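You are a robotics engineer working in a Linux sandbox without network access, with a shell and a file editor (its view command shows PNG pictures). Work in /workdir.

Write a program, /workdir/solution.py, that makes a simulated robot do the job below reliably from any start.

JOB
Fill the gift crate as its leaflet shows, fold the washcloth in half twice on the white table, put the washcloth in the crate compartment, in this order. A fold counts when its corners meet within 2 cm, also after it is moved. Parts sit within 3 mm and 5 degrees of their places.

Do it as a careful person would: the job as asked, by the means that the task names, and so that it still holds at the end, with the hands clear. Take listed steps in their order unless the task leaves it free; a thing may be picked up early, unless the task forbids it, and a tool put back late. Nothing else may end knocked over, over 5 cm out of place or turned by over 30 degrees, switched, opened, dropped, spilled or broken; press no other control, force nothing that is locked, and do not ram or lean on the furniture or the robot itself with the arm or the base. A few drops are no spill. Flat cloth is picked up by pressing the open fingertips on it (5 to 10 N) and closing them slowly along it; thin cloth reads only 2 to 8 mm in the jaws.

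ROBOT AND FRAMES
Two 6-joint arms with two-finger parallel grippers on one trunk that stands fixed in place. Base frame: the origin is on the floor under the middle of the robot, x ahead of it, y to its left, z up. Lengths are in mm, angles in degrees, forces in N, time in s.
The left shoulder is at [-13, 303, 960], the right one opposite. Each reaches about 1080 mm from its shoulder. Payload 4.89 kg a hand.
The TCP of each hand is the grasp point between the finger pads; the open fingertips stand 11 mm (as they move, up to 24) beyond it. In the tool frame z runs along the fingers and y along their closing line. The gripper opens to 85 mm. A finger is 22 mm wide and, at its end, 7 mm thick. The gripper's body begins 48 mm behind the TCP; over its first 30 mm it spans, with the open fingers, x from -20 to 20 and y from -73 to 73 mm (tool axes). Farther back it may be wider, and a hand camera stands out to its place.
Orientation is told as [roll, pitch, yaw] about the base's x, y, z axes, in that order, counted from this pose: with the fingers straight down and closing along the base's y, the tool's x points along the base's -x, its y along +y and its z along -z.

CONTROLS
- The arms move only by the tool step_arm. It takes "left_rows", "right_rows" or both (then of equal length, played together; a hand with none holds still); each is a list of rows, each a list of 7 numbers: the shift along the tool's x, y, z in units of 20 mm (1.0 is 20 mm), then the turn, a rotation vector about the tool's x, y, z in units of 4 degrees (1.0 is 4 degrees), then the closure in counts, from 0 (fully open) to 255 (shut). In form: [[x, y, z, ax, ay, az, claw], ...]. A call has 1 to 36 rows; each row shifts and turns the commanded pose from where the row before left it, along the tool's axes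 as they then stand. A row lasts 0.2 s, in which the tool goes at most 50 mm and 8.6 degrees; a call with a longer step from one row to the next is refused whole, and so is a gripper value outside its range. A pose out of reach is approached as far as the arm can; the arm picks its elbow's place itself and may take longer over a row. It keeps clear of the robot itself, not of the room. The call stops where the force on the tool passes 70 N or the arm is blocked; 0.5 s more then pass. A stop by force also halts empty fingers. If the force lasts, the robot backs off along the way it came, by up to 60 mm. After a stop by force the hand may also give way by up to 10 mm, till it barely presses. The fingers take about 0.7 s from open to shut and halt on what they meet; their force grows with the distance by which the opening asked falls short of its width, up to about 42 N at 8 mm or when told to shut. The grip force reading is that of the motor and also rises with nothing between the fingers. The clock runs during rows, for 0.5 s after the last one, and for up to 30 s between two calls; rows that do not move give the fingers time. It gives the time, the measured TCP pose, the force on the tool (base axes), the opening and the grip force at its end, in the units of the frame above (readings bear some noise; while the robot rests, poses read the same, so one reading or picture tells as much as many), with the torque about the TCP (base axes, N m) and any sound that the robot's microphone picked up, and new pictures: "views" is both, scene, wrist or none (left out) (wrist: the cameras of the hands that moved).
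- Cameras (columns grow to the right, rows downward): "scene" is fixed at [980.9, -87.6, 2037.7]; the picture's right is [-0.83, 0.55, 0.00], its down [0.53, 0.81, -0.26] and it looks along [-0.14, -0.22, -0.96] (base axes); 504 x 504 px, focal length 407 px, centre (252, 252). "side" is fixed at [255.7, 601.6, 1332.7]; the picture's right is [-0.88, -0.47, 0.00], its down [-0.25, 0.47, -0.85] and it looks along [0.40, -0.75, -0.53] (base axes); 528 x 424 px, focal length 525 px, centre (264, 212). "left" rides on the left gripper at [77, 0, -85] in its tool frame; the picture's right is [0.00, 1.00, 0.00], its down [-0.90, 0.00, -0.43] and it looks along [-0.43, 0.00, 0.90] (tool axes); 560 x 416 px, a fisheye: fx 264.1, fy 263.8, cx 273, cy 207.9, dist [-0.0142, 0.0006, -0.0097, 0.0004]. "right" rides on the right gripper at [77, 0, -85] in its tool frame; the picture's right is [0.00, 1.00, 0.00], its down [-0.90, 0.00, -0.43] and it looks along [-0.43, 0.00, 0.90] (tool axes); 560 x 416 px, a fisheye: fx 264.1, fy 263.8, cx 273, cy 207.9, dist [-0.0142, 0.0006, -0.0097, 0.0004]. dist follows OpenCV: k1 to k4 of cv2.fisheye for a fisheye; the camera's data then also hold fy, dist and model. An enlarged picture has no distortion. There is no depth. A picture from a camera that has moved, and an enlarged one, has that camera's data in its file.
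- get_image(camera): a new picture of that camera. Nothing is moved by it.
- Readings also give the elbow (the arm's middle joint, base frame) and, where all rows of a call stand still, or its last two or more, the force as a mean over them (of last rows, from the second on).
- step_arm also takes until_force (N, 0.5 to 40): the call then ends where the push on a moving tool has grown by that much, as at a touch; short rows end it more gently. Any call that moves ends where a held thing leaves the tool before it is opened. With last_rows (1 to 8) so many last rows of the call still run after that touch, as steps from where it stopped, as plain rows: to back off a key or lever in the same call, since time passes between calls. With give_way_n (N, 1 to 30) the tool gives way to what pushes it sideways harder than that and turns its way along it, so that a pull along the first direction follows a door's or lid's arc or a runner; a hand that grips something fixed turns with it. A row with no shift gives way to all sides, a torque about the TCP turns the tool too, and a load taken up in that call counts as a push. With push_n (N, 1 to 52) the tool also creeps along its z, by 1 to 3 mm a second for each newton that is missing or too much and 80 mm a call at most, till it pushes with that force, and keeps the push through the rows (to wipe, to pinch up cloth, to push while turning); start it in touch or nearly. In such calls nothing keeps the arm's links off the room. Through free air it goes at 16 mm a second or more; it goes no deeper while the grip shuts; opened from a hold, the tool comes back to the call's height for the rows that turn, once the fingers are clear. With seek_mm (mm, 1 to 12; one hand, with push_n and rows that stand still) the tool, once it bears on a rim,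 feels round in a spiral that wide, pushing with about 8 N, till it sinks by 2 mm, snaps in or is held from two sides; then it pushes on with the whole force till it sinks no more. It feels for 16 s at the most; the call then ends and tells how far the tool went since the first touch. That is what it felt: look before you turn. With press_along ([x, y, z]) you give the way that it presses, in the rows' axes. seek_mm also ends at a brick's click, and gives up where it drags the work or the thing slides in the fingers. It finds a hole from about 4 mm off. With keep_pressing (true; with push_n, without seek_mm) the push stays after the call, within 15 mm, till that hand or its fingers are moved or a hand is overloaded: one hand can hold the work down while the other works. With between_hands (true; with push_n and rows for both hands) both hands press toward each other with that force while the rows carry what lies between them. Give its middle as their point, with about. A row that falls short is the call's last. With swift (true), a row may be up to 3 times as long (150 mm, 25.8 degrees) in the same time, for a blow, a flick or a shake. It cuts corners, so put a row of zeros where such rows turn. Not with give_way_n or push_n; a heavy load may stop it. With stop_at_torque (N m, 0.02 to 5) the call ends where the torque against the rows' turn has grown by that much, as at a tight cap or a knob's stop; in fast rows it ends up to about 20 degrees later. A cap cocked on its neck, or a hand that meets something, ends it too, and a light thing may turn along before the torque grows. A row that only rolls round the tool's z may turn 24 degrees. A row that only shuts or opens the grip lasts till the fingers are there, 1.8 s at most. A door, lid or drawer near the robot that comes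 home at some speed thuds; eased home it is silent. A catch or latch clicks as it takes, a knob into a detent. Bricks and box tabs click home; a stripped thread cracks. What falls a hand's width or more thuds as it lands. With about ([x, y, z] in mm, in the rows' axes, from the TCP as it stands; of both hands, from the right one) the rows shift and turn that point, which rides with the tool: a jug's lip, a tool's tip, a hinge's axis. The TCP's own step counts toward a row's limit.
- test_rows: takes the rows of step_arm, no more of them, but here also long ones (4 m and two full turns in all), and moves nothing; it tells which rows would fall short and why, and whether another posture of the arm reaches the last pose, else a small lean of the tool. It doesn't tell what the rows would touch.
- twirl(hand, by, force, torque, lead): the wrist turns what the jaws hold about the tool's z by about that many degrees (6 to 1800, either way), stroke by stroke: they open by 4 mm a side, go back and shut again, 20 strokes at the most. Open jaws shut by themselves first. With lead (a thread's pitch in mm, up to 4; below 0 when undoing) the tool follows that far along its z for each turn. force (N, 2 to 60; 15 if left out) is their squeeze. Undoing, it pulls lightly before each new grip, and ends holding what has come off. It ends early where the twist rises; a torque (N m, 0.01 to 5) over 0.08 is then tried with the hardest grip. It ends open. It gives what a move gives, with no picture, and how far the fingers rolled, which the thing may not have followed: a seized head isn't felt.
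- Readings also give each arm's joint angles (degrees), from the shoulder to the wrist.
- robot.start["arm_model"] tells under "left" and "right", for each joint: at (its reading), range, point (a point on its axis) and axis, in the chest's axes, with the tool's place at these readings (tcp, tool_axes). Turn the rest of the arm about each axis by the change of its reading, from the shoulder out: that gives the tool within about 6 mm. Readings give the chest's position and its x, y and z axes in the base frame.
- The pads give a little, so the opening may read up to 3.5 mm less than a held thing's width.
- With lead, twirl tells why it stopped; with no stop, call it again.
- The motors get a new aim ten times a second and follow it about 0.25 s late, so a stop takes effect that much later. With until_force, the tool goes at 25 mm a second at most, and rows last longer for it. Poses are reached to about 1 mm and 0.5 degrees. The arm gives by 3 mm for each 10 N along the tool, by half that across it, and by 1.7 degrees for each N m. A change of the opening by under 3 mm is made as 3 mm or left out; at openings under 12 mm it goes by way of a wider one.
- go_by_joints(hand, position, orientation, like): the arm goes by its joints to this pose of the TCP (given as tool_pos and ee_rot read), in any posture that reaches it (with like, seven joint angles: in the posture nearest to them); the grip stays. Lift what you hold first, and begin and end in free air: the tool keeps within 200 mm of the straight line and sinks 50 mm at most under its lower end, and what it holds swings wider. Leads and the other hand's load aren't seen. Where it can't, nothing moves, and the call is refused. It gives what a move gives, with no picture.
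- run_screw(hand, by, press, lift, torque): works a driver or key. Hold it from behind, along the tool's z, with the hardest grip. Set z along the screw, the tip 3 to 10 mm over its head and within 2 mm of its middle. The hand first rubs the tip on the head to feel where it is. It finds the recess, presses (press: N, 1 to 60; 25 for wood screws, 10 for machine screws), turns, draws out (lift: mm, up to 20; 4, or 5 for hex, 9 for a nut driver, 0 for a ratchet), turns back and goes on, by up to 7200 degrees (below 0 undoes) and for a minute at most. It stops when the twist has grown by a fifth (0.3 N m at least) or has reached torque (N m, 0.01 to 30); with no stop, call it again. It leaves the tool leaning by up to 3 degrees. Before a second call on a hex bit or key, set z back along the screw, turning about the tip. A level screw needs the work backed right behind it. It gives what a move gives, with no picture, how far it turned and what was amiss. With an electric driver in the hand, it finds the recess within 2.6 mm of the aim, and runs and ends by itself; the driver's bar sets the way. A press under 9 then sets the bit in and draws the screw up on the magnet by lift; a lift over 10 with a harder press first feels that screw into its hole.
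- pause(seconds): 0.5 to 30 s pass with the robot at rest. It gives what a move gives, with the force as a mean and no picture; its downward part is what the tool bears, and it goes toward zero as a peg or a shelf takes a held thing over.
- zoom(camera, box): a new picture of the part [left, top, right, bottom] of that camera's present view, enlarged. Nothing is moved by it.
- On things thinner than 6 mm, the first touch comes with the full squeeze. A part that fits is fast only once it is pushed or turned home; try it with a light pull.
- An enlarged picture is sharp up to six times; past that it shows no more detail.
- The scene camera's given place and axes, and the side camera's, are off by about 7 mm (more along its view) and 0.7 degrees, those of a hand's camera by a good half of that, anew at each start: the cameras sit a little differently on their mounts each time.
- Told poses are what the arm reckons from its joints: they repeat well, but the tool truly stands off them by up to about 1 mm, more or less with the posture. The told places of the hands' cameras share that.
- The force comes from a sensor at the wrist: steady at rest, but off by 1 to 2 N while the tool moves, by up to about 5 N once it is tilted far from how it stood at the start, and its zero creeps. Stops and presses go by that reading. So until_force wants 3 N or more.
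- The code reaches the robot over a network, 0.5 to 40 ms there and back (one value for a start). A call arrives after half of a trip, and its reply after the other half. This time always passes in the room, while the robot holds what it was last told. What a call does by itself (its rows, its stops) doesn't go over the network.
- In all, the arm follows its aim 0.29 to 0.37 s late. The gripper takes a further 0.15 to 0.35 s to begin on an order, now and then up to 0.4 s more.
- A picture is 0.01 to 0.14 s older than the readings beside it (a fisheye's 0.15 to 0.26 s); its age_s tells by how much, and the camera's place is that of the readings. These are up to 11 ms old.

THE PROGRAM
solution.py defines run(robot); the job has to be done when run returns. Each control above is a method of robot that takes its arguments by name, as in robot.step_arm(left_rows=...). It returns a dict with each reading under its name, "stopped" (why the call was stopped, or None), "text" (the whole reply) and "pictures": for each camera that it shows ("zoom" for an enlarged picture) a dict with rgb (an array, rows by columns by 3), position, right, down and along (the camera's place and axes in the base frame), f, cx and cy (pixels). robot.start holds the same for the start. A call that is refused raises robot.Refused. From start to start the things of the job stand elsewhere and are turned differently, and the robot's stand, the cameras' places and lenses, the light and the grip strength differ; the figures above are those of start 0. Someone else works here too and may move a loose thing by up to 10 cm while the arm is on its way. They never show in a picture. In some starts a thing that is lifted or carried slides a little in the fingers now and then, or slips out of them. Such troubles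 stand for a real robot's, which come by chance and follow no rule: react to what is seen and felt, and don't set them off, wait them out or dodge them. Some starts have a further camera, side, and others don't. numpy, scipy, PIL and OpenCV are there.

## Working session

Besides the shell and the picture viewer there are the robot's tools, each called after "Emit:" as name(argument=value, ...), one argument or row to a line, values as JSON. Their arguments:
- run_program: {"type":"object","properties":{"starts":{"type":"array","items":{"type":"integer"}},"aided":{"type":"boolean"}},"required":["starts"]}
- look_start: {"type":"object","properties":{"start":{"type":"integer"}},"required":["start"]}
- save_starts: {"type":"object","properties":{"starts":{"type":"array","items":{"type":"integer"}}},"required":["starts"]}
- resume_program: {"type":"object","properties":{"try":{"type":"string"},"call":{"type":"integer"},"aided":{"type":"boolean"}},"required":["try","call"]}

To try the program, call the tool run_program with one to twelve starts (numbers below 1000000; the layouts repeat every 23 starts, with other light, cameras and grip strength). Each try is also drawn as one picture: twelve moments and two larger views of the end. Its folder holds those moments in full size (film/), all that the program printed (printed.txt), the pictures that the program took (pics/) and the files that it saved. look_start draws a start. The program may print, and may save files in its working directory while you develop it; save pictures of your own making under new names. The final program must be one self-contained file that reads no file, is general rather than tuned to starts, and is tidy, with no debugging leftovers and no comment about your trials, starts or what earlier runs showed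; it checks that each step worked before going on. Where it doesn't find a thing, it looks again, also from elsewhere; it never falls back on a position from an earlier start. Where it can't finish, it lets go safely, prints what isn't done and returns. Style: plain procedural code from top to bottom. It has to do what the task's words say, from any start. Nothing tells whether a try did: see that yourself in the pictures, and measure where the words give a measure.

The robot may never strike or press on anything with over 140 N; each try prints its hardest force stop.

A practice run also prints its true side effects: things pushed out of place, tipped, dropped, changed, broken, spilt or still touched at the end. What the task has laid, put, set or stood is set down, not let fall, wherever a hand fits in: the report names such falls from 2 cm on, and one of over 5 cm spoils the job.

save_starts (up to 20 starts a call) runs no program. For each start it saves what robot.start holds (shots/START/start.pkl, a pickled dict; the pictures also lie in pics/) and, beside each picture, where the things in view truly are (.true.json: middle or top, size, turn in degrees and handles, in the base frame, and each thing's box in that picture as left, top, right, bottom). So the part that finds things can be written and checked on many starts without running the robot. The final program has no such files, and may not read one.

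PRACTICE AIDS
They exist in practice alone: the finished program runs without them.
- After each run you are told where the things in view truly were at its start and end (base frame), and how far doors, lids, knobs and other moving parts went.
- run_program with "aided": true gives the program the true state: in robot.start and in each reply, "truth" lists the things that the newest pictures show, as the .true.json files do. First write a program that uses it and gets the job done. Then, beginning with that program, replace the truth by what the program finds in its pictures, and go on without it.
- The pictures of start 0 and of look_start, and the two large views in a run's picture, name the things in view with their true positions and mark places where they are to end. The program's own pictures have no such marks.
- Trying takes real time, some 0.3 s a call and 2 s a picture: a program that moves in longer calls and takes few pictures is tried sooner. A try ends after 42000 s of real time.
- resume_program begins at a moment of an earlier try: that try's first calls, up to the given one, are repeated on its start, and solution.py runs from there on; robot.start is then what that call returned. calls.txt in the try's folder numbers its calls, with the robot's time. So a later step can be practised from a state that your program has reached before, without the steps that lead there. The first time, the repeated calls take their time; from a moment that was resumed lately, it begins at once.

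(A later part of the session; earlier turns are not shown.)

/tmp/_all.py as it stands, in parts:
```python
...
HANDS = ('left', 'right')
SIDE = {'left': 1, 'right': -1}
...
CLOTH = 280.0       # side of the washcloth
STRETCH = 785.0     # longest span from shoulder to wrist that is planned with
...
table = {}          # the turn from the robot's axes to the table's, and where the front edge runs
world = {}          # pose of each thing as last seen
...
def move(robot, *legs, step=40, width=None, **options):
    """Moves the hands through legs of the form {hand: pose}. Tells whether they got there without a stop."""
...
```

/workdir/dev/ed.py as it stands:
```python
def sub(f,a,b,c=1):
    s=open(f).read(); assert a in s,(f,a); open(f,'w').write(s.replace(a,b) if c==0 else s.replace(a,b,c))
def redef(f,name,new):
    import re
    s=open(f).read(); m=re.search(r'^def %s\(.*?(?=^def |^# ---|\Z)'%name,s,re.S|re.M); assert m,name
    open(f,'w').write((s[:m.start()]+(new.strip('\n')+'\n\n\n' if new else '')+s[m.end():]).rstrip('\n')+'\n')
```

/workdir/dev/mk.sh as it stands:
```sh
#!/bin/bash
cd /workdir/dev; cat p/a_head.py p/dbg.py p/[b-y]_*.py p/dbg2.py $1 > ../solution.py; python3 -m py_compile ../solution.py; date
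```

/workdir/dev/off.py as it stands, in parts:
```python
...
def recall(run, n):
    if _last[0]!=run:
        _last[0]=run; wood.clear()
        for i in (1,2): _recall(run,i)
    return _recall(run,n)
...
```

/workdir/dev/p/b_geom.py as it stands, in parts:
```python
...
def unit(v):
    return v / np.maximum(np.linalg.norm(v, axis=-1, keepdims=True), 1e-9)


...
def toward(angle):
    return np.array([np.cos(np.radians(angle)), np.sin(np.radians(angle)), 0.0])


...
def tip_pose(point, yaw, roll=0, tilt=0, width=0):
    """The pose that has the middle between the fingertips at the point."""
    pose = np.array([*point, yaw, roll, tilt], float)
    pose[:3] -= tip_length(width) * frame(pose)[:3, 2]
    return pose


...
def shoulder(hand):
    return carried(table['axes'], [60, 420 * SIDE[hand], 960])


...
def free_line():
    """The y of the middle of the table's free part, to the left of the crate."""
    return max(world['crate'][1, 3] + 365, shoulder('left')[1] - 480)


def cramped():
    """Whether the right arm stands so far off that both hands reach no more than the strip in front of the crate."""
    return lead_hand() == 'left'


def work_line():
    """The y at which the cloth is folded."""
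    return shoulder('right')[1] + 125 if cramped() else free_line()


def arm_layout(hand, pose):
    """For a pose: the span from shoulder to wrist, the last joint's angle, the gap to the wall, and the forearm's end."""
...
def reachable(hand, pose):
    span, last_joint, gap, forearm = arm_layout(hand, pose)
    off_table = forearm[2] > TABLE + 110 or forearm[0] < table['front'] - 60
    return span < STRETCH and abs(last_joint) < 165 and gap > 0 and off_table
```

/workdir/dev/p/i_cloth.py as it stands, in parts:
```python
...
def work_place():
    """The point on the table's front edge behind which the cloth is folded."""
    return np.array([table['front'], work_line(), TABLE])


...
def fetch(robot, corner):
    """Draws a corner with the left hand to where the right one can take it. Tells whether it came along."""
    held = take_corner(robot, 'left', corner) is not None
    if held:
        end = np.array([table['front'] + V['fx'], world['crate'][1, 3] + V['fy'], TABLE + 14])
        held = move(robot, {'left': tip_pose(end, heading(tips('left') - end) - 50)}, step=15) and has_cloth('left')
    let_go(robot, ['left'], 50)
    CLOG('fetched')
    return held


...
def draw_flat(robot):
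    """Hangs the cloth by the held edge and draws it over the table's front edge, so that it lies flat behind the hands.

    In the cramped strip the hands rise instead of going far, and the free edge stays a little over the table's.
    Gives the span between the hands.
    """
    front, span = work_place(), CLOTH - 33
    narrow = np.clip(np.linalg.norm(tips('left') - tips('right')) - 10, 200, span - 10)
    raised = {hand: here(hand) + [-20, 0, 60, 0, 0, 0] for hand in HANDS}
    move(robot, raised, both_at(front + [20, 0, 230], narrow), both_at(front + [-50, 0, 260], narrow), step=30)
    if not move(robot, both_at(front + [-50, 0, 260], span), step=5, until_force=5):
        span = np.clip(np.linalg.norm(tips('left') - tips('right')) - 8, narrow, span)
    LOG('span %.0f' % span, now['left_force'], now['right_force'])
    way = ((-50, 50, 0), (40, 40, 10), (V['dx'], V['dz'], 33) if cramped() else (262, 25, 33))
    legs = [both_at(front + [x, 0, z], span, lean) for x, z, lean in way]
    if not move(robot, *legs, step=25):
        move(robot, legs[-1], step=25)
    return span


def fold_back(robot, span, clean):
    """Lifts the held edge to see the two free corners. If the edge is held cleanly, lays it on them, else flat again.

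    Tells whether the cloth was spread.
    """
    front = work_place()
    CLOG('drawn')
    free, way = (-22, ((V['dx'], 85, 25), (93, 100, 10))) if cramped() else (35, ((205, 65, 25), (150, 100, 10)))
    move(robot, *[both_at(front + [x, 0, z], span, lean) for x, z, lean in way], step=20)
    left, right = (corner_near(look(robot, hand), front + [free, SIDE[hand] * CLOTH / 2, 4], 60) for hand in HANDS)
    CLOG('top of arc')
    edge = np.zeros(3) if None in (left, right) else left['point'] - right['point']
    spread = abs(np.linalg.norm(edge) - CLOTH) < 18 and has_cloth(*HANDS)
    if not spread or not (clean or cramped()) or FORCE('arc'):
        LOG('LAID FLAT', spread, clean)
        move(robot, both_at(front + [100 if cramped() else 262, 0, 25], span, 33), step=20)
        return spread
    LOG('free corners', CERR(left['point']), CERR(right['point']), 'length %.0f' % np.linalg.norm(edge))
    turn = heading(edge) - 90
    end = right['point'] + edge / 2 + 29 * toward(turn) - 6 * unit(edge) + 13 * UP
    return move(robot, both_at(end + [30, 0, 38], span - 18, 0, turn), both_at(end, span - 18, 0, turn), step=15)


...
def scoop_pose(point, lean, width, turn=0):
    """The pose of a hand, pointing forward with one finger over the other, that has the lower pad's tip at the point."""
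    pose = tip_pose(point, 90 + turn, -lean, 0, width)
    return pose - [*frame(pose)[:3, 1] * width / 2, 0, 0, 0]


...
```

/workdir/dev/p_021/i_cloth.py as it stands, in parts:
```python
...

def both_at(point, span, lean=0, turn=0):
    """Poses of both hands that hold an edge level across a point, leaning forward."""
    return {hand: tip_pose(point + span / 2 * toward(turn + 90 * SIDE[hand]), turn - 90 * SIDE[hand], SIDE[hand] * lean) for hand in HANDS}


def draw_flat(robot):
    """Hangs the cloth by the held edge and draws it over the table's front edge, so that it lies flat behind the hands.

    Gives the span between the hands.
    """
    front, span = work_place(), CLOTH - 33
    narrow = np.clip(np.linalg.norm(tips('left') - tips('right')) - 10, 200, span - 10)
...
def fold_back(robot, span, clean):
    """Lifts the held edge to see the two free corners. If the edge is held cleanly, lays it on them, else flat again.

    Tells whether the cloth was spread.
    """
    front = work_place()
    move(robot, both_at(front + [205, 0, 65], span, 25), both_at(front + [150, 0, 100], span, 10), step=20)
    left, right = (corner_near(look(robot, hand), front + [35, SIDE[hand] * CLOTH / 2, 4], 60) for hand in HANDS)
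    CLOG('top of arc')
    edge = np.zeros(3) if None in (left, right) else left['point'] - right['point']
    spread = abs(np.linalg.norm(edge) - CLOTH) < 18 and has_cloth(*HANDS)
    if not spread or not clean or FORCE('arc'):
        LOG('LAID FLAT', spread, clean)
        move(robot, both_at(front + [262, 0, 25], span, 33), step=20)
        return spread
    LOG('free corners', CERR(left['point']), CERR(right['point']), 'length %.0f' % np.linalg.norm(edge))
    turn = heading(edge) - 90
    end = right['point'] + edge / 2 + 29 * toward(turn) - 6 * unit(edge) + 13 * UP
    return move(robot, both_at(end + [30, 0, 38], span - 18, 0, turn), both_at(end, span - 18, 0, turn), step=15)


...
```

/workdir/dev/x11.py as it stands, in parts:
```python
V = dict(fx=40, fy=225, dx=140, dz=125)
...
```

```bash
cd /workdir/runs; for r in 024_start45 024_start38 024_start44; do echo == $r; awk '/calibrated left/{f=1} f' $r/log.txt | grep -v -E " move | look | grip " | cut -c1-190; done
```

```text
== 024_start45
282.8 calibrated left 0.8590425531914894 [-2.5 -0.7 -0.5]
290.4 oblong [183.8 239.6] 0.66
290.4 CLOTH SHAPE [305, 442, 3] [[0, -120, 0], [-181, 53, 0], [9, 109, 1]] max2d 250 3d 250 open 0.39 top 50.0
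294.3 corner right c2 [-1.3 -2.5  1. ] merit -2.2 moved 1
303.8 pinched right [768.4 223.7   6.1] tilt 20.0 yaw 39 4.0 
309.5 CLOTH pulled [319, 435, 3] [[-75, -112, 0], [-260, 25, 15], [-24, 133, 1]] max2d 261 3d 262 open 0.55 top 62.0
314.7 corner left c3 [ 1.2 -0.2  0. ] merit -1.1 moved 2
324.4 pinched left [904.8 283.7   6.6] tilt -30.0 yaw -167 4.0 
330.9 span 247 [-0.3, -2.4, -0.3] [0.4, 2.5, 0.6]
335.9 CLOTH drawn [40, 496, 4] [[13, -277, 0], [219, -270, 24], [224, 0, 14]] max2d 348 3d 349 open 0.81 top 43.0
338.2 CLOTH top of arc [54, 219, 4] [[95, 7, 98], [95, 277, 88], [-14, 276, 0]] max2d 293 3d 306 open 0.53 top 118.0
338.2 LAID FLAT True False
353.6 oblong [268.4 291. ] 0.85
353.6 CLOTH SHAPE [54, 219, 4] [[222, 3, 17], [203, 277, 12], [-11, 277, 1]] max2d 360 3d 360 open 0.89 top 26.0
359.3 corner right c1 [-0.1 -0.8  0. ] merit -1.1 moved 3
368.7 pinched right [692.5 -31.8   2.5] tilt 0.0 yaw 95 4.0 
372.5 corner left c0 [ 0.6 -0.   0. ] merit -0.8 moved 2
382.0 pinched left [681.8 212.4   2.8] tilt 0.0 yaw -90 4.5 
387.1 span 247 [-0.4, -0.4, -0.1] [0.1, 0.5, -0.1]
392.2 CLOTH drawn [259, 225, 28] [[-223, -5, -25], [-229, 270, -25], [1, 277, -6]] max2d 361 3d 361 open 0.88 top 41.0
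394.4 CLOTH top of arc [36, 220, 3] [[112, 7, 99], [112, 282, 96], [-6, 276, 0]] max2d 304 3d 319 open 0.56 top 117.0
394.4 free corners c3 [-0.6 -1.   1. ] c2 [-0.7 -1.2  1. ] length 276
412.2 oblong [138. 284.] 0.96
412.2 CLOTH SHAPE [32, 220, 4] [[2, 4, 6], [3, 266, 5], [-2, 276, -1]] max2d 276 3d 276 open 0.53 top 20.0
426.8 pinched left [713.5 191.6   4.4] tilt 0.0 yaw 0 8.0 
431.1 CLOTH arc2 [31, 224, 3] [[2, 4, 7], [2, 102, 117], [22, 124, 86]] max2d 126 3d 155 open 0.28 top 126.0
431.1 seen [1.7 5.  0. ] c2 [ 0.7 -3.5 -3. ]
447.6 oblong [146.4 152.4] 0.93
447.6 CLOTH SHAPE [30, 223, 3] [[0, 3, 6], [2, -8, 15], [0, 7, 24]] max2d 15 3d 25 open 0.27 top 33.0
447.6 overhang -30 [146.4 152.4]
447.6 CLOTH PUSHED [30, 223, 3] [[0, 3, 6], [2, -8, 15], [0, 7, 24]] max2d 15 3d 25 open 0.27 top 33.0
459.2 overhang 27 [146.4 152.4]
459.2 CLOTH PUSHED [-18, 220, -10] [[-5, 4, 9], [-5, -7, 26], [-8, 7, 36]] max2d 14 3d 38 open 0.28 top 33.0
478.9 CLOTH clamped [-26, 223, 15] [[5, 2, 11], [13, -10, 22], [11, 8, 35]] max2d 18 3d 38 open 0.25 top 50.0
478.9 width 10.0 [2.3, -1.6, 4.2]
490.2 CLOTH laid [195, 13, 34] [[7, -1, 13], [17, -12, 25], [13, 7, 39]] max2d 21 3d 42 open 0.25 top 73.0
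499.7 track crate [ 876.4 -266.9] 0.28 q 0.98 true [ 875.6 -265.1  757. ] -89.9
499.7 CLOTH END [197, 8, 9] [[-3, 3, 5], [-1, -8, 17], [-14, 10, 22]] max2d 22 3d 28 open 0.27 top 40.0
499.7 oblong [149. 146.] 0.93
499.7 extent -71.0 78.0 -3.0 143.0
== 024_start38
439.9 calibrated left 0.7972972972972973 [0.6 1.6 1.7]
447.9 oblong [203.4 222.8] 0.67
447.9 CLOTH SHAPE [299, 381, 12] [[-25, -88, -9], [-209, 71, -8], [-2, 113, -8]] max2d 243 3d 243 open 0.4 top 57.0
451.8 corner right c2 [-1.1  0.1  0. ] merit -1.1 moved 0
461.2 pinched right [779.2 129.4   2.9] tilt 5.0 yaw 24 4.4 
467.2 CLOTH pulled [297, 374, 19] [[-108, -133, -16], [-269, 49, -4], [-30, 145, -15]] max2d 289 3d 289 open 0.58 top 56.0
472.2 corner left c3 [ 0.3 -1.5  0. ] merit -1.2 moved 1
479.6 pinched left [921.5 187.    4.4] tilt -5.0 yaw -170 4.4 
486.4 span 247 [-0.2, -1.0, -0.9] [-0.4, 0.7, -0.6]
491.4 CLOTH drawn [36, 506, 6] [[1, -277, -2], [223, -283, 20], [226, -2, 15]] max2d 360 3d 361 open 0.88 top 39.0
493.7 CLOTH top of arc [37, 229, 4] [[112, -4, 98], [110, 276, 93], [-1, 277, 2]] max2d 303 3d 318 open 0.57 top 117.0
493.7 free corners c0 [-1.3 -2.5 -2. ] c1 [-2.6 -0.   0. ] length 275
511.7 oblong [139.6 283.9] 0.95
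511.7 CLOTH SHAPE [36, 229, 3] [[1, 3, 6], [1, 267, 7], [0, 277, 0]] max2d 277 3d 277 open 0.53 top 21.0
527.2 pinched left [765.9 152.4   5.1] tilt 0.0 yaw -1 8.2 
531.3 CLOTH arc2 [36, 231, 3] [[1, 3, 6], [-4, 85, 118], [5, 118, 94]] max2d 118 3d 151 open 0.28 top 122.0
531.3 seen [4.4 1.4 0. ] c1 [-2.4 -3.8 -3. ]
547.6 oblong [147.  149.7] 0.92
547.6 CLOTH SHAPE [35, 229, 3] [[-2, 1, 6], [0, -6, 13], [0, 8, 23]] max2d 14 3d 24 open 0.27 top 31.0
547.6 overhang -33 [147.  149.7]
547.6 CLOTH PUSHED [35, 229, 3] [[-2, 1, 6], [0, -6, 13], [0, 8, 23]] max2d 14 3d 24 open 0.27 top 31.0
558.5 overhang 28 [147.  149.7]
558.5 CLOTH PUSHED [-19, 228, -7] [[-4, 1, 5], [-4, -7, 19], [-5, 8, 31]] max2d 15 3d 32 open 0.27 top 31.0
578.4 CLOTH clamped [-22, 230, 13] [[0, -3, 10], [8, -10, 24], [14, 7, 35]] max2d 18 3d 38 open 0.26 top 48.0
578.4 width 10.5 [1.4, 1.3, 4.2]
589.6 CLOTH laid [191, 13, 31] [[6, -5, 12], [12, -12, 25], [18, 7, 38]] max2d 20 3d 43 open 0.25 top 69.0
599.0 track crate [ 918.1 -313.7] 1.21 q 0.96 true [ 918.  -313.9  757. ] -89.0
599.0 CLOTH END [186, 10, 9] [[4, -4, 5], [4, -11, 14], [-3, 6, 22]] max2d 18 3d 23 open 0.28 top 39.0
599.0 oblong [149.  145.1] 0.93
599.0 extent -66.0 84.0 0.0 145.0
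== 024_start44
294.7 calibrated left 0.7834224598930482 [0.6 3.6 4.3]
303.5 oblong [191.1 223.8] 0.68
303.5 CLOTH SHAPE [239, 467, 3] [[-17, -103, 0], [-204, 67, 1], [-9, 109, 0]] max2d 253 3d 253 open 0.4 top 55.0
307.4 corner right c2 [ 0.2 -0.9  0. ] merit -0.9 moved 1
315.5 pinched right [727.9 263.2   5.6] tilt 20.0 yaw 22 4.8 
321.4 CLOTH pulled [239, 455, 3] [[-123, -141, 0], [-277, 47, 15], [-37, 149, 0]] max2d 304 3d 304 open 0.64 top 53.0
326.1 corner left c3 [-1.8 -0.2  1. ] merit -0.8 moved 1
336.3 pinched left [856.5 326.6   2.6] tilt 0.0 yaw -157 4.3 
343.2 span 247 [0.1, -3.3, 0.0] [0.1, 3.0, -0.8]
348.6 CLOTH drawn [39, 496, 5] [[12, -278, 0], [219, -270, 22], [222, 9, 16]] max2d 356 3d 356 open 0.85 top 39.0
351.0 CLOTH top of arc [51, 219, 5] [[96, 6, 98], [98, 286, 92], [-12, 276, 0]] max2d 303 3d 317 open 0.55 top 116.0
351.0 free corners c0 [-0.3 -1.5 -1. ] c1 [-1.2 -0.4 -1. ] length 275
369.4 oblong [139.2 288. ] 0.94
369.4 CLOTH SHAPE [49, 220, 4] [[7, 0, 6], [-8, 268, 6], [-11, 274, -1]] max2d 276 3d 277 open 0.51 top 25.0
385.0 pinched left [772.1 200.6   4.1] tilt 0.0 yaw 1 7.9 
389.4 CLOTH arc2 [48, 220, 4] [[7, 0, 6], [-2, 89, 118], [6, 121, 95]] max2d 121 3d 154 open 0.27 top 122.0
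389.4 seen [4.3 4.3 0. ] c1 [-1.1 -2.2 -4. ]
406.3 oblong [145.  142.5] 0.95
406.3 CLOTH SHAPE [48, 220, 3] [[1, -4, 6], [-3, -1, 13], [0, 2, 21]] max2d 6 3d 21 open 0.26 top 34.0
406.3 overhang -44 [145.  142.5]
406.3 CLOTH PUSHED [48, 220, 3] [[1, -4, 6], [-3, -1, 13], [0, 2, 21]] max2d 6 3d 21 open 0.26 top 34.0
417.4 overhang 30 [145.  142.5]
417.4 CLOTH PUSHED [-23, 222, -8] [[-1, -4, 5], [-6, -2, 19], [-4, 2, 30]] max2d 7 3d 30 open 0.27 top 33.0
439.2 CLOTH clamped [-26, 225, 15] [[0, -6, 5], [11, -5, 28], [23, 4, 38]] max2d 25 3d 45 open 0.24 top 53.0
439.2 width 10.8 [1.9, 0.5, 4.2]
450.6 CLOTH laid [194, 15, 35] [[6, -11, 10], [16, -7, 30], [27, 3, 40]] max2d 27 3d 48 open 0.24 top 75.0
460.2 track crate [ 926.6 -260.7] 0.46 q 0.99 true [ 926.6 -260.5  757. ] -89.7
460.2 CLOTH END [190, 10, 9] [[2, -8, 6], [0, -7, 14], [0, 0, 22]] max2d 8 3d 22 open 0.26 top 40.0
460.2 oblong [144.5 137.5] 0.96
460.2 extent -72.0 77.0 4.0 147.0
```

```bash
cd /workdir/runs; for r in 020_start*; do echo == $r $(head -1 $r/log.txt | cut -c1-150); grep -E "CLOTH (SHAPE|END)" $r/log.txt | tail -3 | cut -d' ' -f3- | cut -c1-110; done
```

```text
== 020_start115 0.0 V {'back': 29, 'shear': 7, 'z1': 13, 'narrow': 14, 'deep': 17, 'short': 44, 'fx': 1.5, 'over': 33, 'cl': 45, 'rl': 40, 'dy': -12, 'R': 0}
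SHAPE [18, 311, 3] [[30, -18, 3], [42, -27, 7], [27, -7, 21]] max2d 50 3d 50 open 0.29 top 33.0
SHAPE [20, 325, 3] [[35, -23, 3], [51, -34, 8], [33, -13, 21]] max2d 61 3d 62 open 0.31 top 29.0
END [180, 32, 19] [[37, -17, -10], [49, -28, -6], [28, -9, 14]] max2d 56 3d 57 open 0.31 top 42.0
== 020_start116 0.0 V {'back': 29, 'shear': 6, 'z1': 13, 'narrow': 18, 'deep': 17, 'short': 44, 'fx': 1.5, 'over': 33, 'cl': 45, 'rl': 40, 'dy': -12, 'R': 0}
SHAPE [36, 300, 4] [[9, -6, 5], [9, -5, 14], [5, 2, 21]] max2d 11 3d 22 open 0.27 top 33.0
SHAPE [37, 300, 4] [[13, -10, 5], [11, -9, 13], [5, 1, 21]] max2d 16 3d 22 open 0.26 top 33.0
END [179, 9, 10] [[14, -12, 5], [7, -10, 13], [1, 2, 20]] max2d 19 3d 24 open 0.28 top 36.0
== 020_start117 0.0 V {'back': 29, 'shear': 7, 'z1': 13, 'narrow': 14, 'deep': 20, 'short': 49, 'fx': 1.5, 'over': 33, 'cl': 45, 'rl': 40, 'dy': -12, 'R': 0}
SHAPE [38, 254, 3] [[7, -10, 5], [5, -9, 17], [3, 4, 24]] max2d 15 3d 25 open 0.27 top 29.0
SHAPE [36, 259, 3] [[11, -12, 6], [7, -11, 16], [4, 3, 24]] max2d 17 3d 25 open 0.29 top 31.0
END [184, 11, 9] [[19, -16, 5], [16, -15, 16], [14, 0, 24]] max2d 25 3d 28 open 0.29 top 41.0
== 020_start118 0.0 V {'back': 29, 'shear': 6, 'z1': 13, 'narrow': 18, 'deep': 20, 'short': 49, 'fx': 1.5, 'over': 33, 'cl': 45, 'rl': 40, 'dy': -12, 'R': 0}
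SHAPE [28, 267, 4] [[35, -15, 4], [37, -21, 11], [20, -10, 17]] max2d 43 3d 44 open 0.29 top 36.0
SHAPE [25, 271, 4] [[48, -15, 4], [42, -21, 10], [22, -9, 13]] max2d 50 3d 50 open 0.3 top 43.0
END [169, 30, 9] [[58, -15, 6], [58, -21, 11], [33, -9, 15]] max2d 62 3d 63 open 0.31 top 49.0
== 020_start119 0.0 V {'back': 29, 'shear': 7, 'z1': 13, 'narrow': 14, 'deep': 17, 'short': 44, 'fx': 1.5, 'over': 33, 'cl': 45, 'rl': 40, 'dy': -12, 'R': 0}
SHAPE [35, 261, 3] [[11, -10, 6], [6, -12, 14], [2, 2, 21]] max2d 15 3d 21 open 0.28 top 31.0
SHAPE [28, 264, 3] [[19, -14, 5], [14, -17, 14], [10, -2, 21]] max2d 24 3d 26 open 0.28 top 34.0
END [175, 8, 9] [[28, -16, 4], [25, -21, 14], [15, -4, 22]] max2d 33 3d 36 open 0.28 top 44.0
== 020_start120 0.0 V {'back': 29, 'shear': 6, 'z1': 13, 'narrow': 18, 'deep': 17, 'short': 44, 'fx': 1.5, 'over': 33, 'cl': 45, 'rl': 40, 'dy': -12, 'R': 0}
SHAPE [38, 253, 3] [[0, -5, 6], [2, -6, 11], [-13, 11, 21]] max2d 23 3d 27 open 0.28 top 38.0
SHAPE [31, 262, 3] [[23, -13, 3], [28, -15, 10], [9, 1, 21]] max2d 32 3d 33 open 0.28 top 43.0
END [166, 31, 17] [[40, -34, -8], [44, -36, 0], [25, -21, 21]] max2d 57 3d 57 open 0.28 top 48.0
== 020_start121 0.0 V {'back': 29, 'shear': 7, 'z1': 13, 'narrow': 14, 'deep': 20, 'short': 49, 'fx': 1.5, 'over': 33, 'cl': 45, 'rl': 40, 'dy': -12, 'R': 0}
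SHAPE [43, 254, 3] [[-1, -4, 6], [0, -7, 13], [-15, 10, 20]] max2d 23 3d 27 open 0.27 top 43.0
SHAPE [29, 259, 5] [[19, -13, 3], [18, -15, 11], [-1, 3, 18]] max2d 26 3d 30 open 0.28 top 40.0
END [186, 10, 11] [[22, -12, 2], [23, -15, 12], [0, 4, 18]] max2d 30 3d 32 open 0.28 top 47.0
== 020_start122 0.0 V {'back': 29, 'shear': 6, 'z1': 13, 'narrow': 18, 'deep': 20, 'short': 49, 'fx': 1.5, 'over': 33, 'cl': 45, 'rl': 40, 'dy': -12, 'R': 0}
SHAPE [39, 251, 3] [[-2, -4, 6], [2, -7, 14], [-14, 13, 20]] max2d 26 3d 28 open 0.26 top 42.0
SHAPE [44, 252, 3] [[-4, -5, 6], [-2, -7, 14], [-22, 14, 20]] max2d 29 3d 33 open 0.28 top 42.0
END [189, 10, 9] [[13, -11, 4], [14, -13, 14], [-7, 9, 19]] max2d 30 3d 32 open 0.27 top 47.0
== 020_start123 0.0 V {'back': 29, 'shear': 7, 'z1': 13, 'narrow': 14, 'deep': 17, 'short': 44, 'fx': 1.5, 'over': 33, 'cl': 45, 'rl': 40, 'dy': -12, 'R': 0}
SHAPE [28, 255, 3] [[8, -8, 6], [4, -11, 15], [-1, 4, 21]] max2d 16 3d 21 open 0.28 top 34.0
SHAPE [39, 262, 3] [[11, -12, 6], [8, -15, 14], [0, 2, 21]] max2d 19 3d 23 open 0.27 top 37.0
END [179, 7, 9] [[12, -14, 5], [10, -17, 14], [-2, 1, 21]] max2d 22 3d 26 open 0.28 top 45.0
== 020_start124 0.0 V {'back': 29, 'shear': 6, 'z1': 13, 'narrow': 18, 'deep': 17, 'short': 44, 'fx': 1.5, 'over': 33, 'cl': 45, 'rl': 40, 'dy': -12, 'R': 0}
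SHAPE [33, 259, 4] [[13, -8, 5], [13, -5, 13], [10, 4, 20]] max2d 15 3d 23 open 0.27 top 35.0
SHAPE [26, 254, 4] [[22, -13, 4], [20, -11, 13], [13, 0, 20]] max2d 26 3d 26 open 0.28 top 39.0
END [176, 9, 10] [[28, -16, 4], [20, -15, 12], [11, -1, 19]] max2d 32 3d 32 open 0.28 top 36.0
== 020_start125 0.0 V {'back': 29, 'shear': 7, 'z1': 13, 'narrow': 14, 'deep': 20, 'short': 49, 'fx': 1.5, 'over': 33, 'cl': 45, 'rl': 40, 'dy': -12, 'R': 0}
SHAPE [35, 260, 3] [[13, -12, 6], [9, -9, 14], [5, 2, 21]] max2d 18 3d 22 open 0.28 top 36.0
SHAPE [34, 251, 3] [[15, -14, 5], [6, -11, 13], [-3, 2, 20]] max2d 24 3d 28 open 0.28 top 33.0
END [183, 14, 9] [[24, -19, 4], [11, -16, 12], [1, -1, 20]] max2d 31 3d 33 open 0.27 top 41.0
== 020_start126 0.0 V {'back': 29, 'shear': 6, 'z1': 13, 'narrow': 18, 'deep': 20, 'short': 49, 'fx': 1.5, 'over': 33, 'cl': 45, 'rl': 40, 'dy': -12, 'R': 0}
SHAPE [29, 257, 3] [[10, -9, 5], [13, -12, 16], [-1, 9, 21]] max2d 25 3d 26 open 0.28 top 42.0
SHAPE [24, 258, 3] [[23, -17, 4], [28, -19, 15], [7, 3, 21]] max2d 34 3d 37 open 0.28 top 45.0
END [172, 21, 9] [[36, -27, 2], [41, -29, 14], [16, -7, 21]] max2d 50 3d 52 open 0.28 top 47.0
```

```bash
cd /workdir/dev; cat > /tmp/b.py <<'E'
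import re,glob,ast,numpy as np
for f in sorted(glob.glob('/workdir/runs/01[789]*/log.txt')+glob.glob('/workdir/runs/02[04]*/log.txt')):
    L=open(f).read().replace('np.float64','').split('\n')
    m=re.search(r'\{.*?\}',L[0]); V=ast.literal_eval(m.group(0)) if m else {}
    S=[(l.split()[2],np.array(ast.literal_eval(re.search(r'\[\[.*\]\]',l).group(0))),re.search(r'max2d (\d+)',l).group(1)) for l in L if ' CLOTH ' in l and '[[' in l]
    i=next((i for i,s in enumerate(S) if s[0]=='arc2'),None)
    if i is None: continue
    a=[s for s in S[:i] if s[0]=='SHAPE'][-1][1]; b=next((s for s in S[i:] if s[0]=='SHAPE'),None); e=next((s for s in S[i:] if s[0]=='END'),None)
    fm=lambda s:'' if s is None else ' '.join('%3d,%3d'%tuple(q[:2]) for q in s[1])+' =%s'%s[2]
    print(f.split('/')[3][:3],f.split('start')[1][:-8].rjust(3),'sh%s n%s d%s s%s'%tuple(V.get(k) for k in ('shear','narrow','deep','short')),'| f1 %3d,%3d %3d,%3d'%(*a[0,:2],*(a[1]-a[2])[:2]),'| f2',fm(b),'| end',fm(e))
E
python3 /tmp/b.py
```

```text
017  46 sh6 nNone dNone s47.5 | f1   1, -3  -4, -5 | f2   0, -4   0, -9   4,  6 =16 | end 
017  47 sh6 nNone dNone s47.5 | f1  15, -3  -1, -9 | f2  13, -4   5, -5   6,  8 =14 | end 
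017  49 sh8 nNone dNone s47.5 | f1   4,-10 -10,-14 | f2   0,-10   0,-13   9,  1 =17 | end  11,-14   6,-16   4,  1 =18
017  50 sh8 nNone dNone s47.5 | f1   7,-10  -2,-11 | f2   0, -9  -1,-13   3,  0 =14 | end   3,-12   4,-16   3,  0 =16
017  51 sh8 nNone dNone s47.5 | f1   7,-11  -9,-14 | f2   0,-12   4,-15  12, -4 =16 | end   5,-14   7,-17   7, -2 =18
017  52 sh6 nNone dNone s47.5 | f1   2, -9 -12,-11 | f2   2, -9   6,-12  17, -5 =18 | end  12,-17  16,-21  17,-11 =26
017  53 sh6 nNone dNone s47.5 | f1 -15,  2 -12,-11 | f2 -18, -1 -12, -7  -2, 10 =20 | end 
017  55 sh8 nNone dNone s47.5 | f1   5, -9  -9,-11 | f2   0,-10   2,-13  10,  1 =16 | end   2,-12   5,-14   6,  3 =17
017  56 sh8 nNone dNone s47.5 | f1   8,-11 -11,-14 | f2   1,-11   4,-14  15, -4 =16 | end   2,-13   5,-16   6, -3 =17
017  57 sh8 nNone dNone s47.5 | f1   9,-11 -12,-19 | f2   9,-10   6,  2  18, 12 =24 | end  11,-16   5, -2  16,  7 =24Traceback (most recent call last):
  File "/tmp/b.py", line 4, in <module>
    m=re.search(r'\{.*?\}',L[0]); V=ast.literal_eval(m.group(0)) if m else {}
                                    ~~~~~~~~~~~~~~~~^^^^^^^^^^^^
    return _convert(node_or_string)
    return dict(zip(map(_convert, node.keys),
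                    map(_convert, node.values)))
    return _convert_signed_num(node)
    return _convert_num(node)
    _raise_malformed_node(node)
    ~~~~~~~~~~~~~~~~~~~~~^^^^^^
    raise ValueError(msg + f': {node!r}')
ValueError: malformed node or string on line 1: <ast.Call object at 0x7faa3c40d9d0>
```

```bash
cd /workdir/dev; sed -i "s/V=ast.literal_eval(m.group(0)) if m else {}/V=eval(m.group(0)) if m else {}/" /tmp/b.py; cp /tmp/b.py stat.py.txt; python3 /tmp/b.py | tail -n +10
```

```text
017  57 sh8 nNone dNone s47.5 | f1   9,-11 -12,-19 | f2   9,-10   6,  2  18, 12 =24 | end  11,-16   5, -2  16,  7 =24
019 100 sh2 n10 dNone s44 | f1   8,  4  12,-13 | f2   9,  0  15, 14   5, 20 =21 | end   7,-13 -12,  8 -30, 13 =45
019 101 sh2 n16 dNone s44 | f1   3,  5   0,-12 | f2  -1,  1   1, -7   1,  4 =11 | end   6, -5   6,-11  -1,  5 =17
019 102 sh4 n10 dNone s44 | f1   9, -3  -1, -9 | f2   1, -4   1, -5   2,  8 =13 | end   5,-10   6,-12   3,  5 =17
019 103 sh4 n16 dNone s44 | f1  17, -3  -1,-20 | f2  18, -4   1,  9   7, 12 =21 | end  30,-21  13, -4  11,  0 =37
019  92 sh2 n10 dNone s44 | f1   8, -1   1, -7 | f2  -1, -2   1,-10   0,  5 =15 | end   3, -6   6,-13   2,  4 =17
019  93 sh2 n16 dNone s44 | f1   5,  1   3,-12 | f2   1, -1   2, -3   2,  7 =10 | end   2, -3   6, -6   1,  8 =15
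019  94 sh4 n10 dNone s44 | f1   2, 16  18,-16 | f2  -1, 16 -35,105   0, 19 =111 | end  39,-37   9, -8  30,-20 =54
019  95 sh4 n16 dNone s44 | f1  11,  4   8,-10 | f2   4,  3   6, -5   1,  6 =12 | end  27,-10  26,-17  11, -2 =31
019  96 sh2 n10 dNone s44 | f1   8, -1   3, -8 | f2  -1, -1   0, -5   0,  8 =13 | end   2, -4   5, -7   2,  9 =16
019  97 sh2 n16 dNone s44 | f1   5,  3   3,-10 | f2   0,  0   2, -4   0, 10 =14 | end   2, -4   7, -8   1, 10 =19
019  98 sh4 n10 dNone s44 | f1   5, -3  -1, -9 | f2   1, -5   2, -9   3,  3 =12 | end   1, -7   6,-12   3,  4 =16
019  99 sh4 n16 dNone s44 | f1   5,  2   3,-10 | f2  -1,  0   3, -8   4,  6 =14 | end  -1, -3   5, -8  -1,  8 =17
020 115 sh7 n14 d17 s44 | f1   3,  0  25,-12 | f2   0, -1   6,-10  -3, 10 =22 | end  37,-17  49,-28  28, -9 =56
020 116 sh6 n18 d17 s44 | f1   1,  3   2,-15 | f2  -1, -1   0,  1   2,  2 =4 | end  14,-12   7,-10   1,  2 =19
020 117 sh7 n14 d20 s49 | f1  10, -5   0,-12 | f2   3, -6   4, -6   5,  3 =9 | end  19,-16  16,-15  14,  0 =25
020 118 sh6 n18 d20 s49 | f1   6,  3   7,-12 | f2   1,  1   9, -5   5,  3 =10 | end  58,-15  58,-21  33, -9 =62
020 119 sh7 n14 d17 s44 | f1   9, -5   2,-13 | f2   1, -8  -1, -8   2, -1 =8 | end  28,-16  25,-21  15, -4 =33
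020 120 sh6 n18 d17 s44 | f1   4,  2   1,-13 | f2   1,  2   4, -1   3,  9 =10 | end  40,-34  44,-36  25,-21 =57
020 121 sh7 n14 d20 s49 | f1  -1,  1   7,-11 | f2  -1,  2   0, -2  -1,  9 =11 | end  22,-12  23,-15   0,  4 =30
020 122 sh6 n18 d20 s49 | f1   2,  4   8,-10 | f2   0,  2   4, -4   1, 12 =16 | end  13,-11  14,-13  -7,  9 =30
020 123 sh7 n14 d17 s44 | f1   7, -2   0,-12 | f2  -1, -3   1, -8   4,  2 =10 | end  12,-14  10,-17  -2,  1 =22
020 124 sh6 n18 d17 s44 | f1   3,  2   0,-13 | f2  -2,  0  -2,  3   1,  6 =7 | end  28,-16  20,-15  11, -1 =32
020 125 sh7 n14 d20 s49 | f1   0,  0   0,-14 | f2  -2, -2   0,  2   3,  6 =9 | end  24,-19  11,-16   1, -1 =31
020 126 sh6 n18 d20 s49 | f1   1,  3  12, -7 | f2  -4,  3   2, -3  -2, 13 =16 | end  36,-27  41,-29  16, -7 =50
024  38 shNone nNone dNone sNone | f1   1,  3   1,-10 | f2  -2,  1   0, -6   0,  8 =14 | end   4, -4   4,-11  -3,  6 =18
024  44 shNone nNone dNone sNone | f1   7,  0   3, -6 | f2   1, -4  -3, -1   0,  2 =6 | end   2, -8   0, -7   0,  0 =8
024  45 shNone nNone dNone sNone | f1   2,  4   5,-10 | f2   0,  3   2, -8   0,  7 =15 | end  -3,  3  -1, -8 -14, 10 =22
```

```bash
cd /workdir/dev; cp -r p p_026; cd p; python3 - <<'E'
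import sys; sys.path.insert(0,'..')
from ed import *
redef('i_cloth.py','both_at','''
def both_at(point, span, lean=0, turn=0):
    """Poses of both hands that hold an edge level across a point, each leaning forward as near to lean as its arm allows."""
    poses = {}
    for hand in HANDS:
        tip = point + span / 2 * toward(turn + 90 * SIDE[hand])
        leans = sorted(range(-40, 60), key=lambda each: abs(each - lean))
        choices = [tip_pose(tip, turn - 90 * SIDE[hand], SIDE[hand] * each) for each in leans]
        poses[hand] = next((pose for pose in choices if 215 < arm_layout(hand, pose)[0] < STRETCH + 10), choices[0])
    return poses
''')
sub('b_geom.py','''    """Whether the right arm stands so far off that both hands reach no more than the strip in front of the crate."""''','''    """Whether the right arm stands so far off that it reaches only the table's front, close beside the crate."""''')
sub('b_geom.py',"return shoulder('right')[1] + 125 if cramped() else free_line()","return world['crate'][1, 3] + 330 if cramped() else free_line()")
sub('i_cloth.py',"In the cramped strip the hands rise instead of going far, and the free edge stays a little over the table's.\n    Gives the span between the hands.","Where reach is short, the hands rise instead of going far. Gives the span between them.")
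sub('i_cloth.py',"(V['dx'], V['dz'], 33) if cramped()","(140, 150, 0) if cramped()")
sub('i_cloth.py',"free, way = (-22, ((V['dx'], 85, 25), (93, 100, 10))) if cramped() else (35, ((205, 65, 25), (150, 100, 10)))","way = ((135, 90, 0), (105, 100, 0)) if cramped() else ((205, 65, 25), (150, 100, 10))")
sub('i_cloth.py',"front + [free, SIDE","front + [35, SIDE")
sub('i_cloth.py',"move(robot, both_at(front + [100 if cramped() else 262, 0, 25], span, 33), step=20)","move(robot, both_at(front + [100, 0, 25], span) if cramped() else both_at(front + [262, 0, 25], span, 33), step=20)")
sub('i_cloth.py',"- 6 * unit(edge)","- 7.5 * unit(edge)")
sub('i_cloth.py',"span - 18, 0, turn","span - 21, 0, turn",0)
sub('i_cloth.py',"table['front'] + V['fx'], world['crate'][1, 3] + V['fy']","table['front'] + 40, world['crate'][1, 3] + 228")
E
cd ..; cat > /tmp/a.py <<'E'
exec(open('/workdir/dev/off.py').read())
v=recall('024_start157',35); table['front']=620
print(work_place(), free_line())
for x,z,l in ((20,230,0),(-50,260,0),(-50,50,0),(40,40,10),(140,150,0),(135,90,0),(105,100,0),(84,55,0),(54,17,0),(100,25,0)):
    P=both_at(work_place()+[x,0,z],247,l); print(x,z,[(P[h].round(),arm_layout(h,P[h])[0].round(),arm_layout(h,P[h])[1].round(),reachable(h,P[h])) for h in HANDS])
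for y in (-20,):
  for x,z,l,w in ((-68,-30,74,85),(-7,3,78,85),(-3,8,40,45)):
    p=scoop_pose(np.array([620+x,y,740+z]),l,w); print(p.round(),arm_layout('left',p))
E
python3 /tmp/a.py; grep -n "park(" p/*.py | cut -c1-140
```

```text
[620.   61.1 740. ] 96.09841852918117
20 230 [(array([640., 185., 994., -90.,   0.,   0.]), np.float64(328.0), np.float64(103.0), np.True_), (array([633., -62., 993.,  90., -17.,   0.]), np.float64(793.0), np.float64(-80.0), np.False_)]
-50 260 [(array([ 570.,  185., 1024.,  -90.,    0.,    0.]), np.float64(321.0), np.float64(107.0), np.True_), (array([ 567.,  -62., 1024.,   90.,   -6.,    0.]), np.float64(791.0), np.float64(-80.0), np.False_)]
-50 50 [(array([577., 185., 813., -90., -16.,   0.]), np.float64(215.0), np.float64(103.0), np.True_), (array([570., -62., 814.,  90.,   0.,   0.]), np.float64(767.0), np.float64(-80.0), np.True_)]
40 40 [(array([660., 185., 804., -90.,   0.,   0.]), np.float64(216.0), np.float64(102.0), np.True_), (array([655., -62., 803.,  90., -13.,   0.]), np.float64(794.0), np.float64(-81.0), np.False_)]
140 150 [(array([760., 185., 914., -90.,   0.,   0.]), np.float64(361.0), np.float64(99.0), np.True_), (array([743., -62., 907.,  90., -44.,   0.]), np.float64(795.0), np.float64(-80.0), np.False_)]
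135 90 [(array([755., 185., 854., -90.,   0.,   0.]), np.float64(328.0), np.float64(99.0), np.True_), (array([739., -62., 848.,  90., -41.,   0.]), np.float64(795.0), np.float64(-80.0), np.False_)]
105 100 [(array([725., 185., 864., -90.,   0.,   0.]), np.float64(304.0), np.float64(100.0), np.True_), (array([713., -62., 861.,  90., -31.,   0.]), np.float64(794.0), np.float64(-81.0), np.False_)]
84 55 [(array([704., 185., 819., -90.,   0.,   0.]), np.float64(265.0), np.float64(101.0), np.True_), (array([694., -62., 817.,  90., -24.,   0.]), np.float64(795.0), np.float64(-81.0), np.False_)]
54 17 [(array([674., 185., 781., -90.,   0.,   0.]), np.float64(222.0), np.float64(102.0), np.True_), (array([667., -62., 780.,  90., -16.,   0.]), np.float64(794.0), np.float64(-81.0), np.False_)]
100 25 [(array([720., 185., 789., -90.,   0.,   0.]), np.float64(271.0), np.float64(100.0), np.True_), (array([708., -62., 786.,  90., -29.,   0.]), np.float64(793.0), np.float64(-81.0), np.False_)]
[553. -20. 754.  90. -74.   0.] (np.float64(287.7389704052719), np.float64(-154.8915445122986), np.float64(470.9015814708189), array([418.09,  87.56, 737.73]))
[611. -20. 787.  90. -78.   0.] (np.float64(299.43533237295287), np.float64(-143.79227595793344), np.float64(470.9015814708189), array([462.49,  86.47, 743.08]))
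[621. -20. 779.  90. -40.   0.] (np.float64(191.57299604235175), np.float64(-128.95755849746848), np.float64(470.9015814708188), array([484.23, 136.86, 909.38]))
p/g_parts.py:29:def park(robot, hand):
p/g_parts.py:106:    park(robot, other_hand(hand))
p/i_cloth.py:55:    park(robot, lead_hand())
p/i_cloth.py:63:            return park(robot, hand)
p/i_cloth.py:189:    park(robot, 'left')
p/i_cloth.py:198:    park(robot, other_hand(lead_hand()))
p/i_cloth.py:236:    park(robot, other_hand(hand))
p/i_cloth.py:239:    park(robot, other_hand(lead_hand()))
```

```bash
cd /workdir/dev; cat > x9.py <<'E'
_cs, _count = cloth_shape, [0]
def cloth_shape(robot):
    _count[0] += 1
    if _count[0] > 6: raise RuntimeError('enough')
    return _cs(robot)
E
./mk.sh x9.py; python3 -c "print([k%23 for k in (180,203,226,249,272,68,91,61,80,36,40,43)])"
```

```text
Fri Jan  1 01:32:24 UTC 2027
[19, 19, 19, 19, 19, 22, 22, 15, 11, 13, 17, 20]
```

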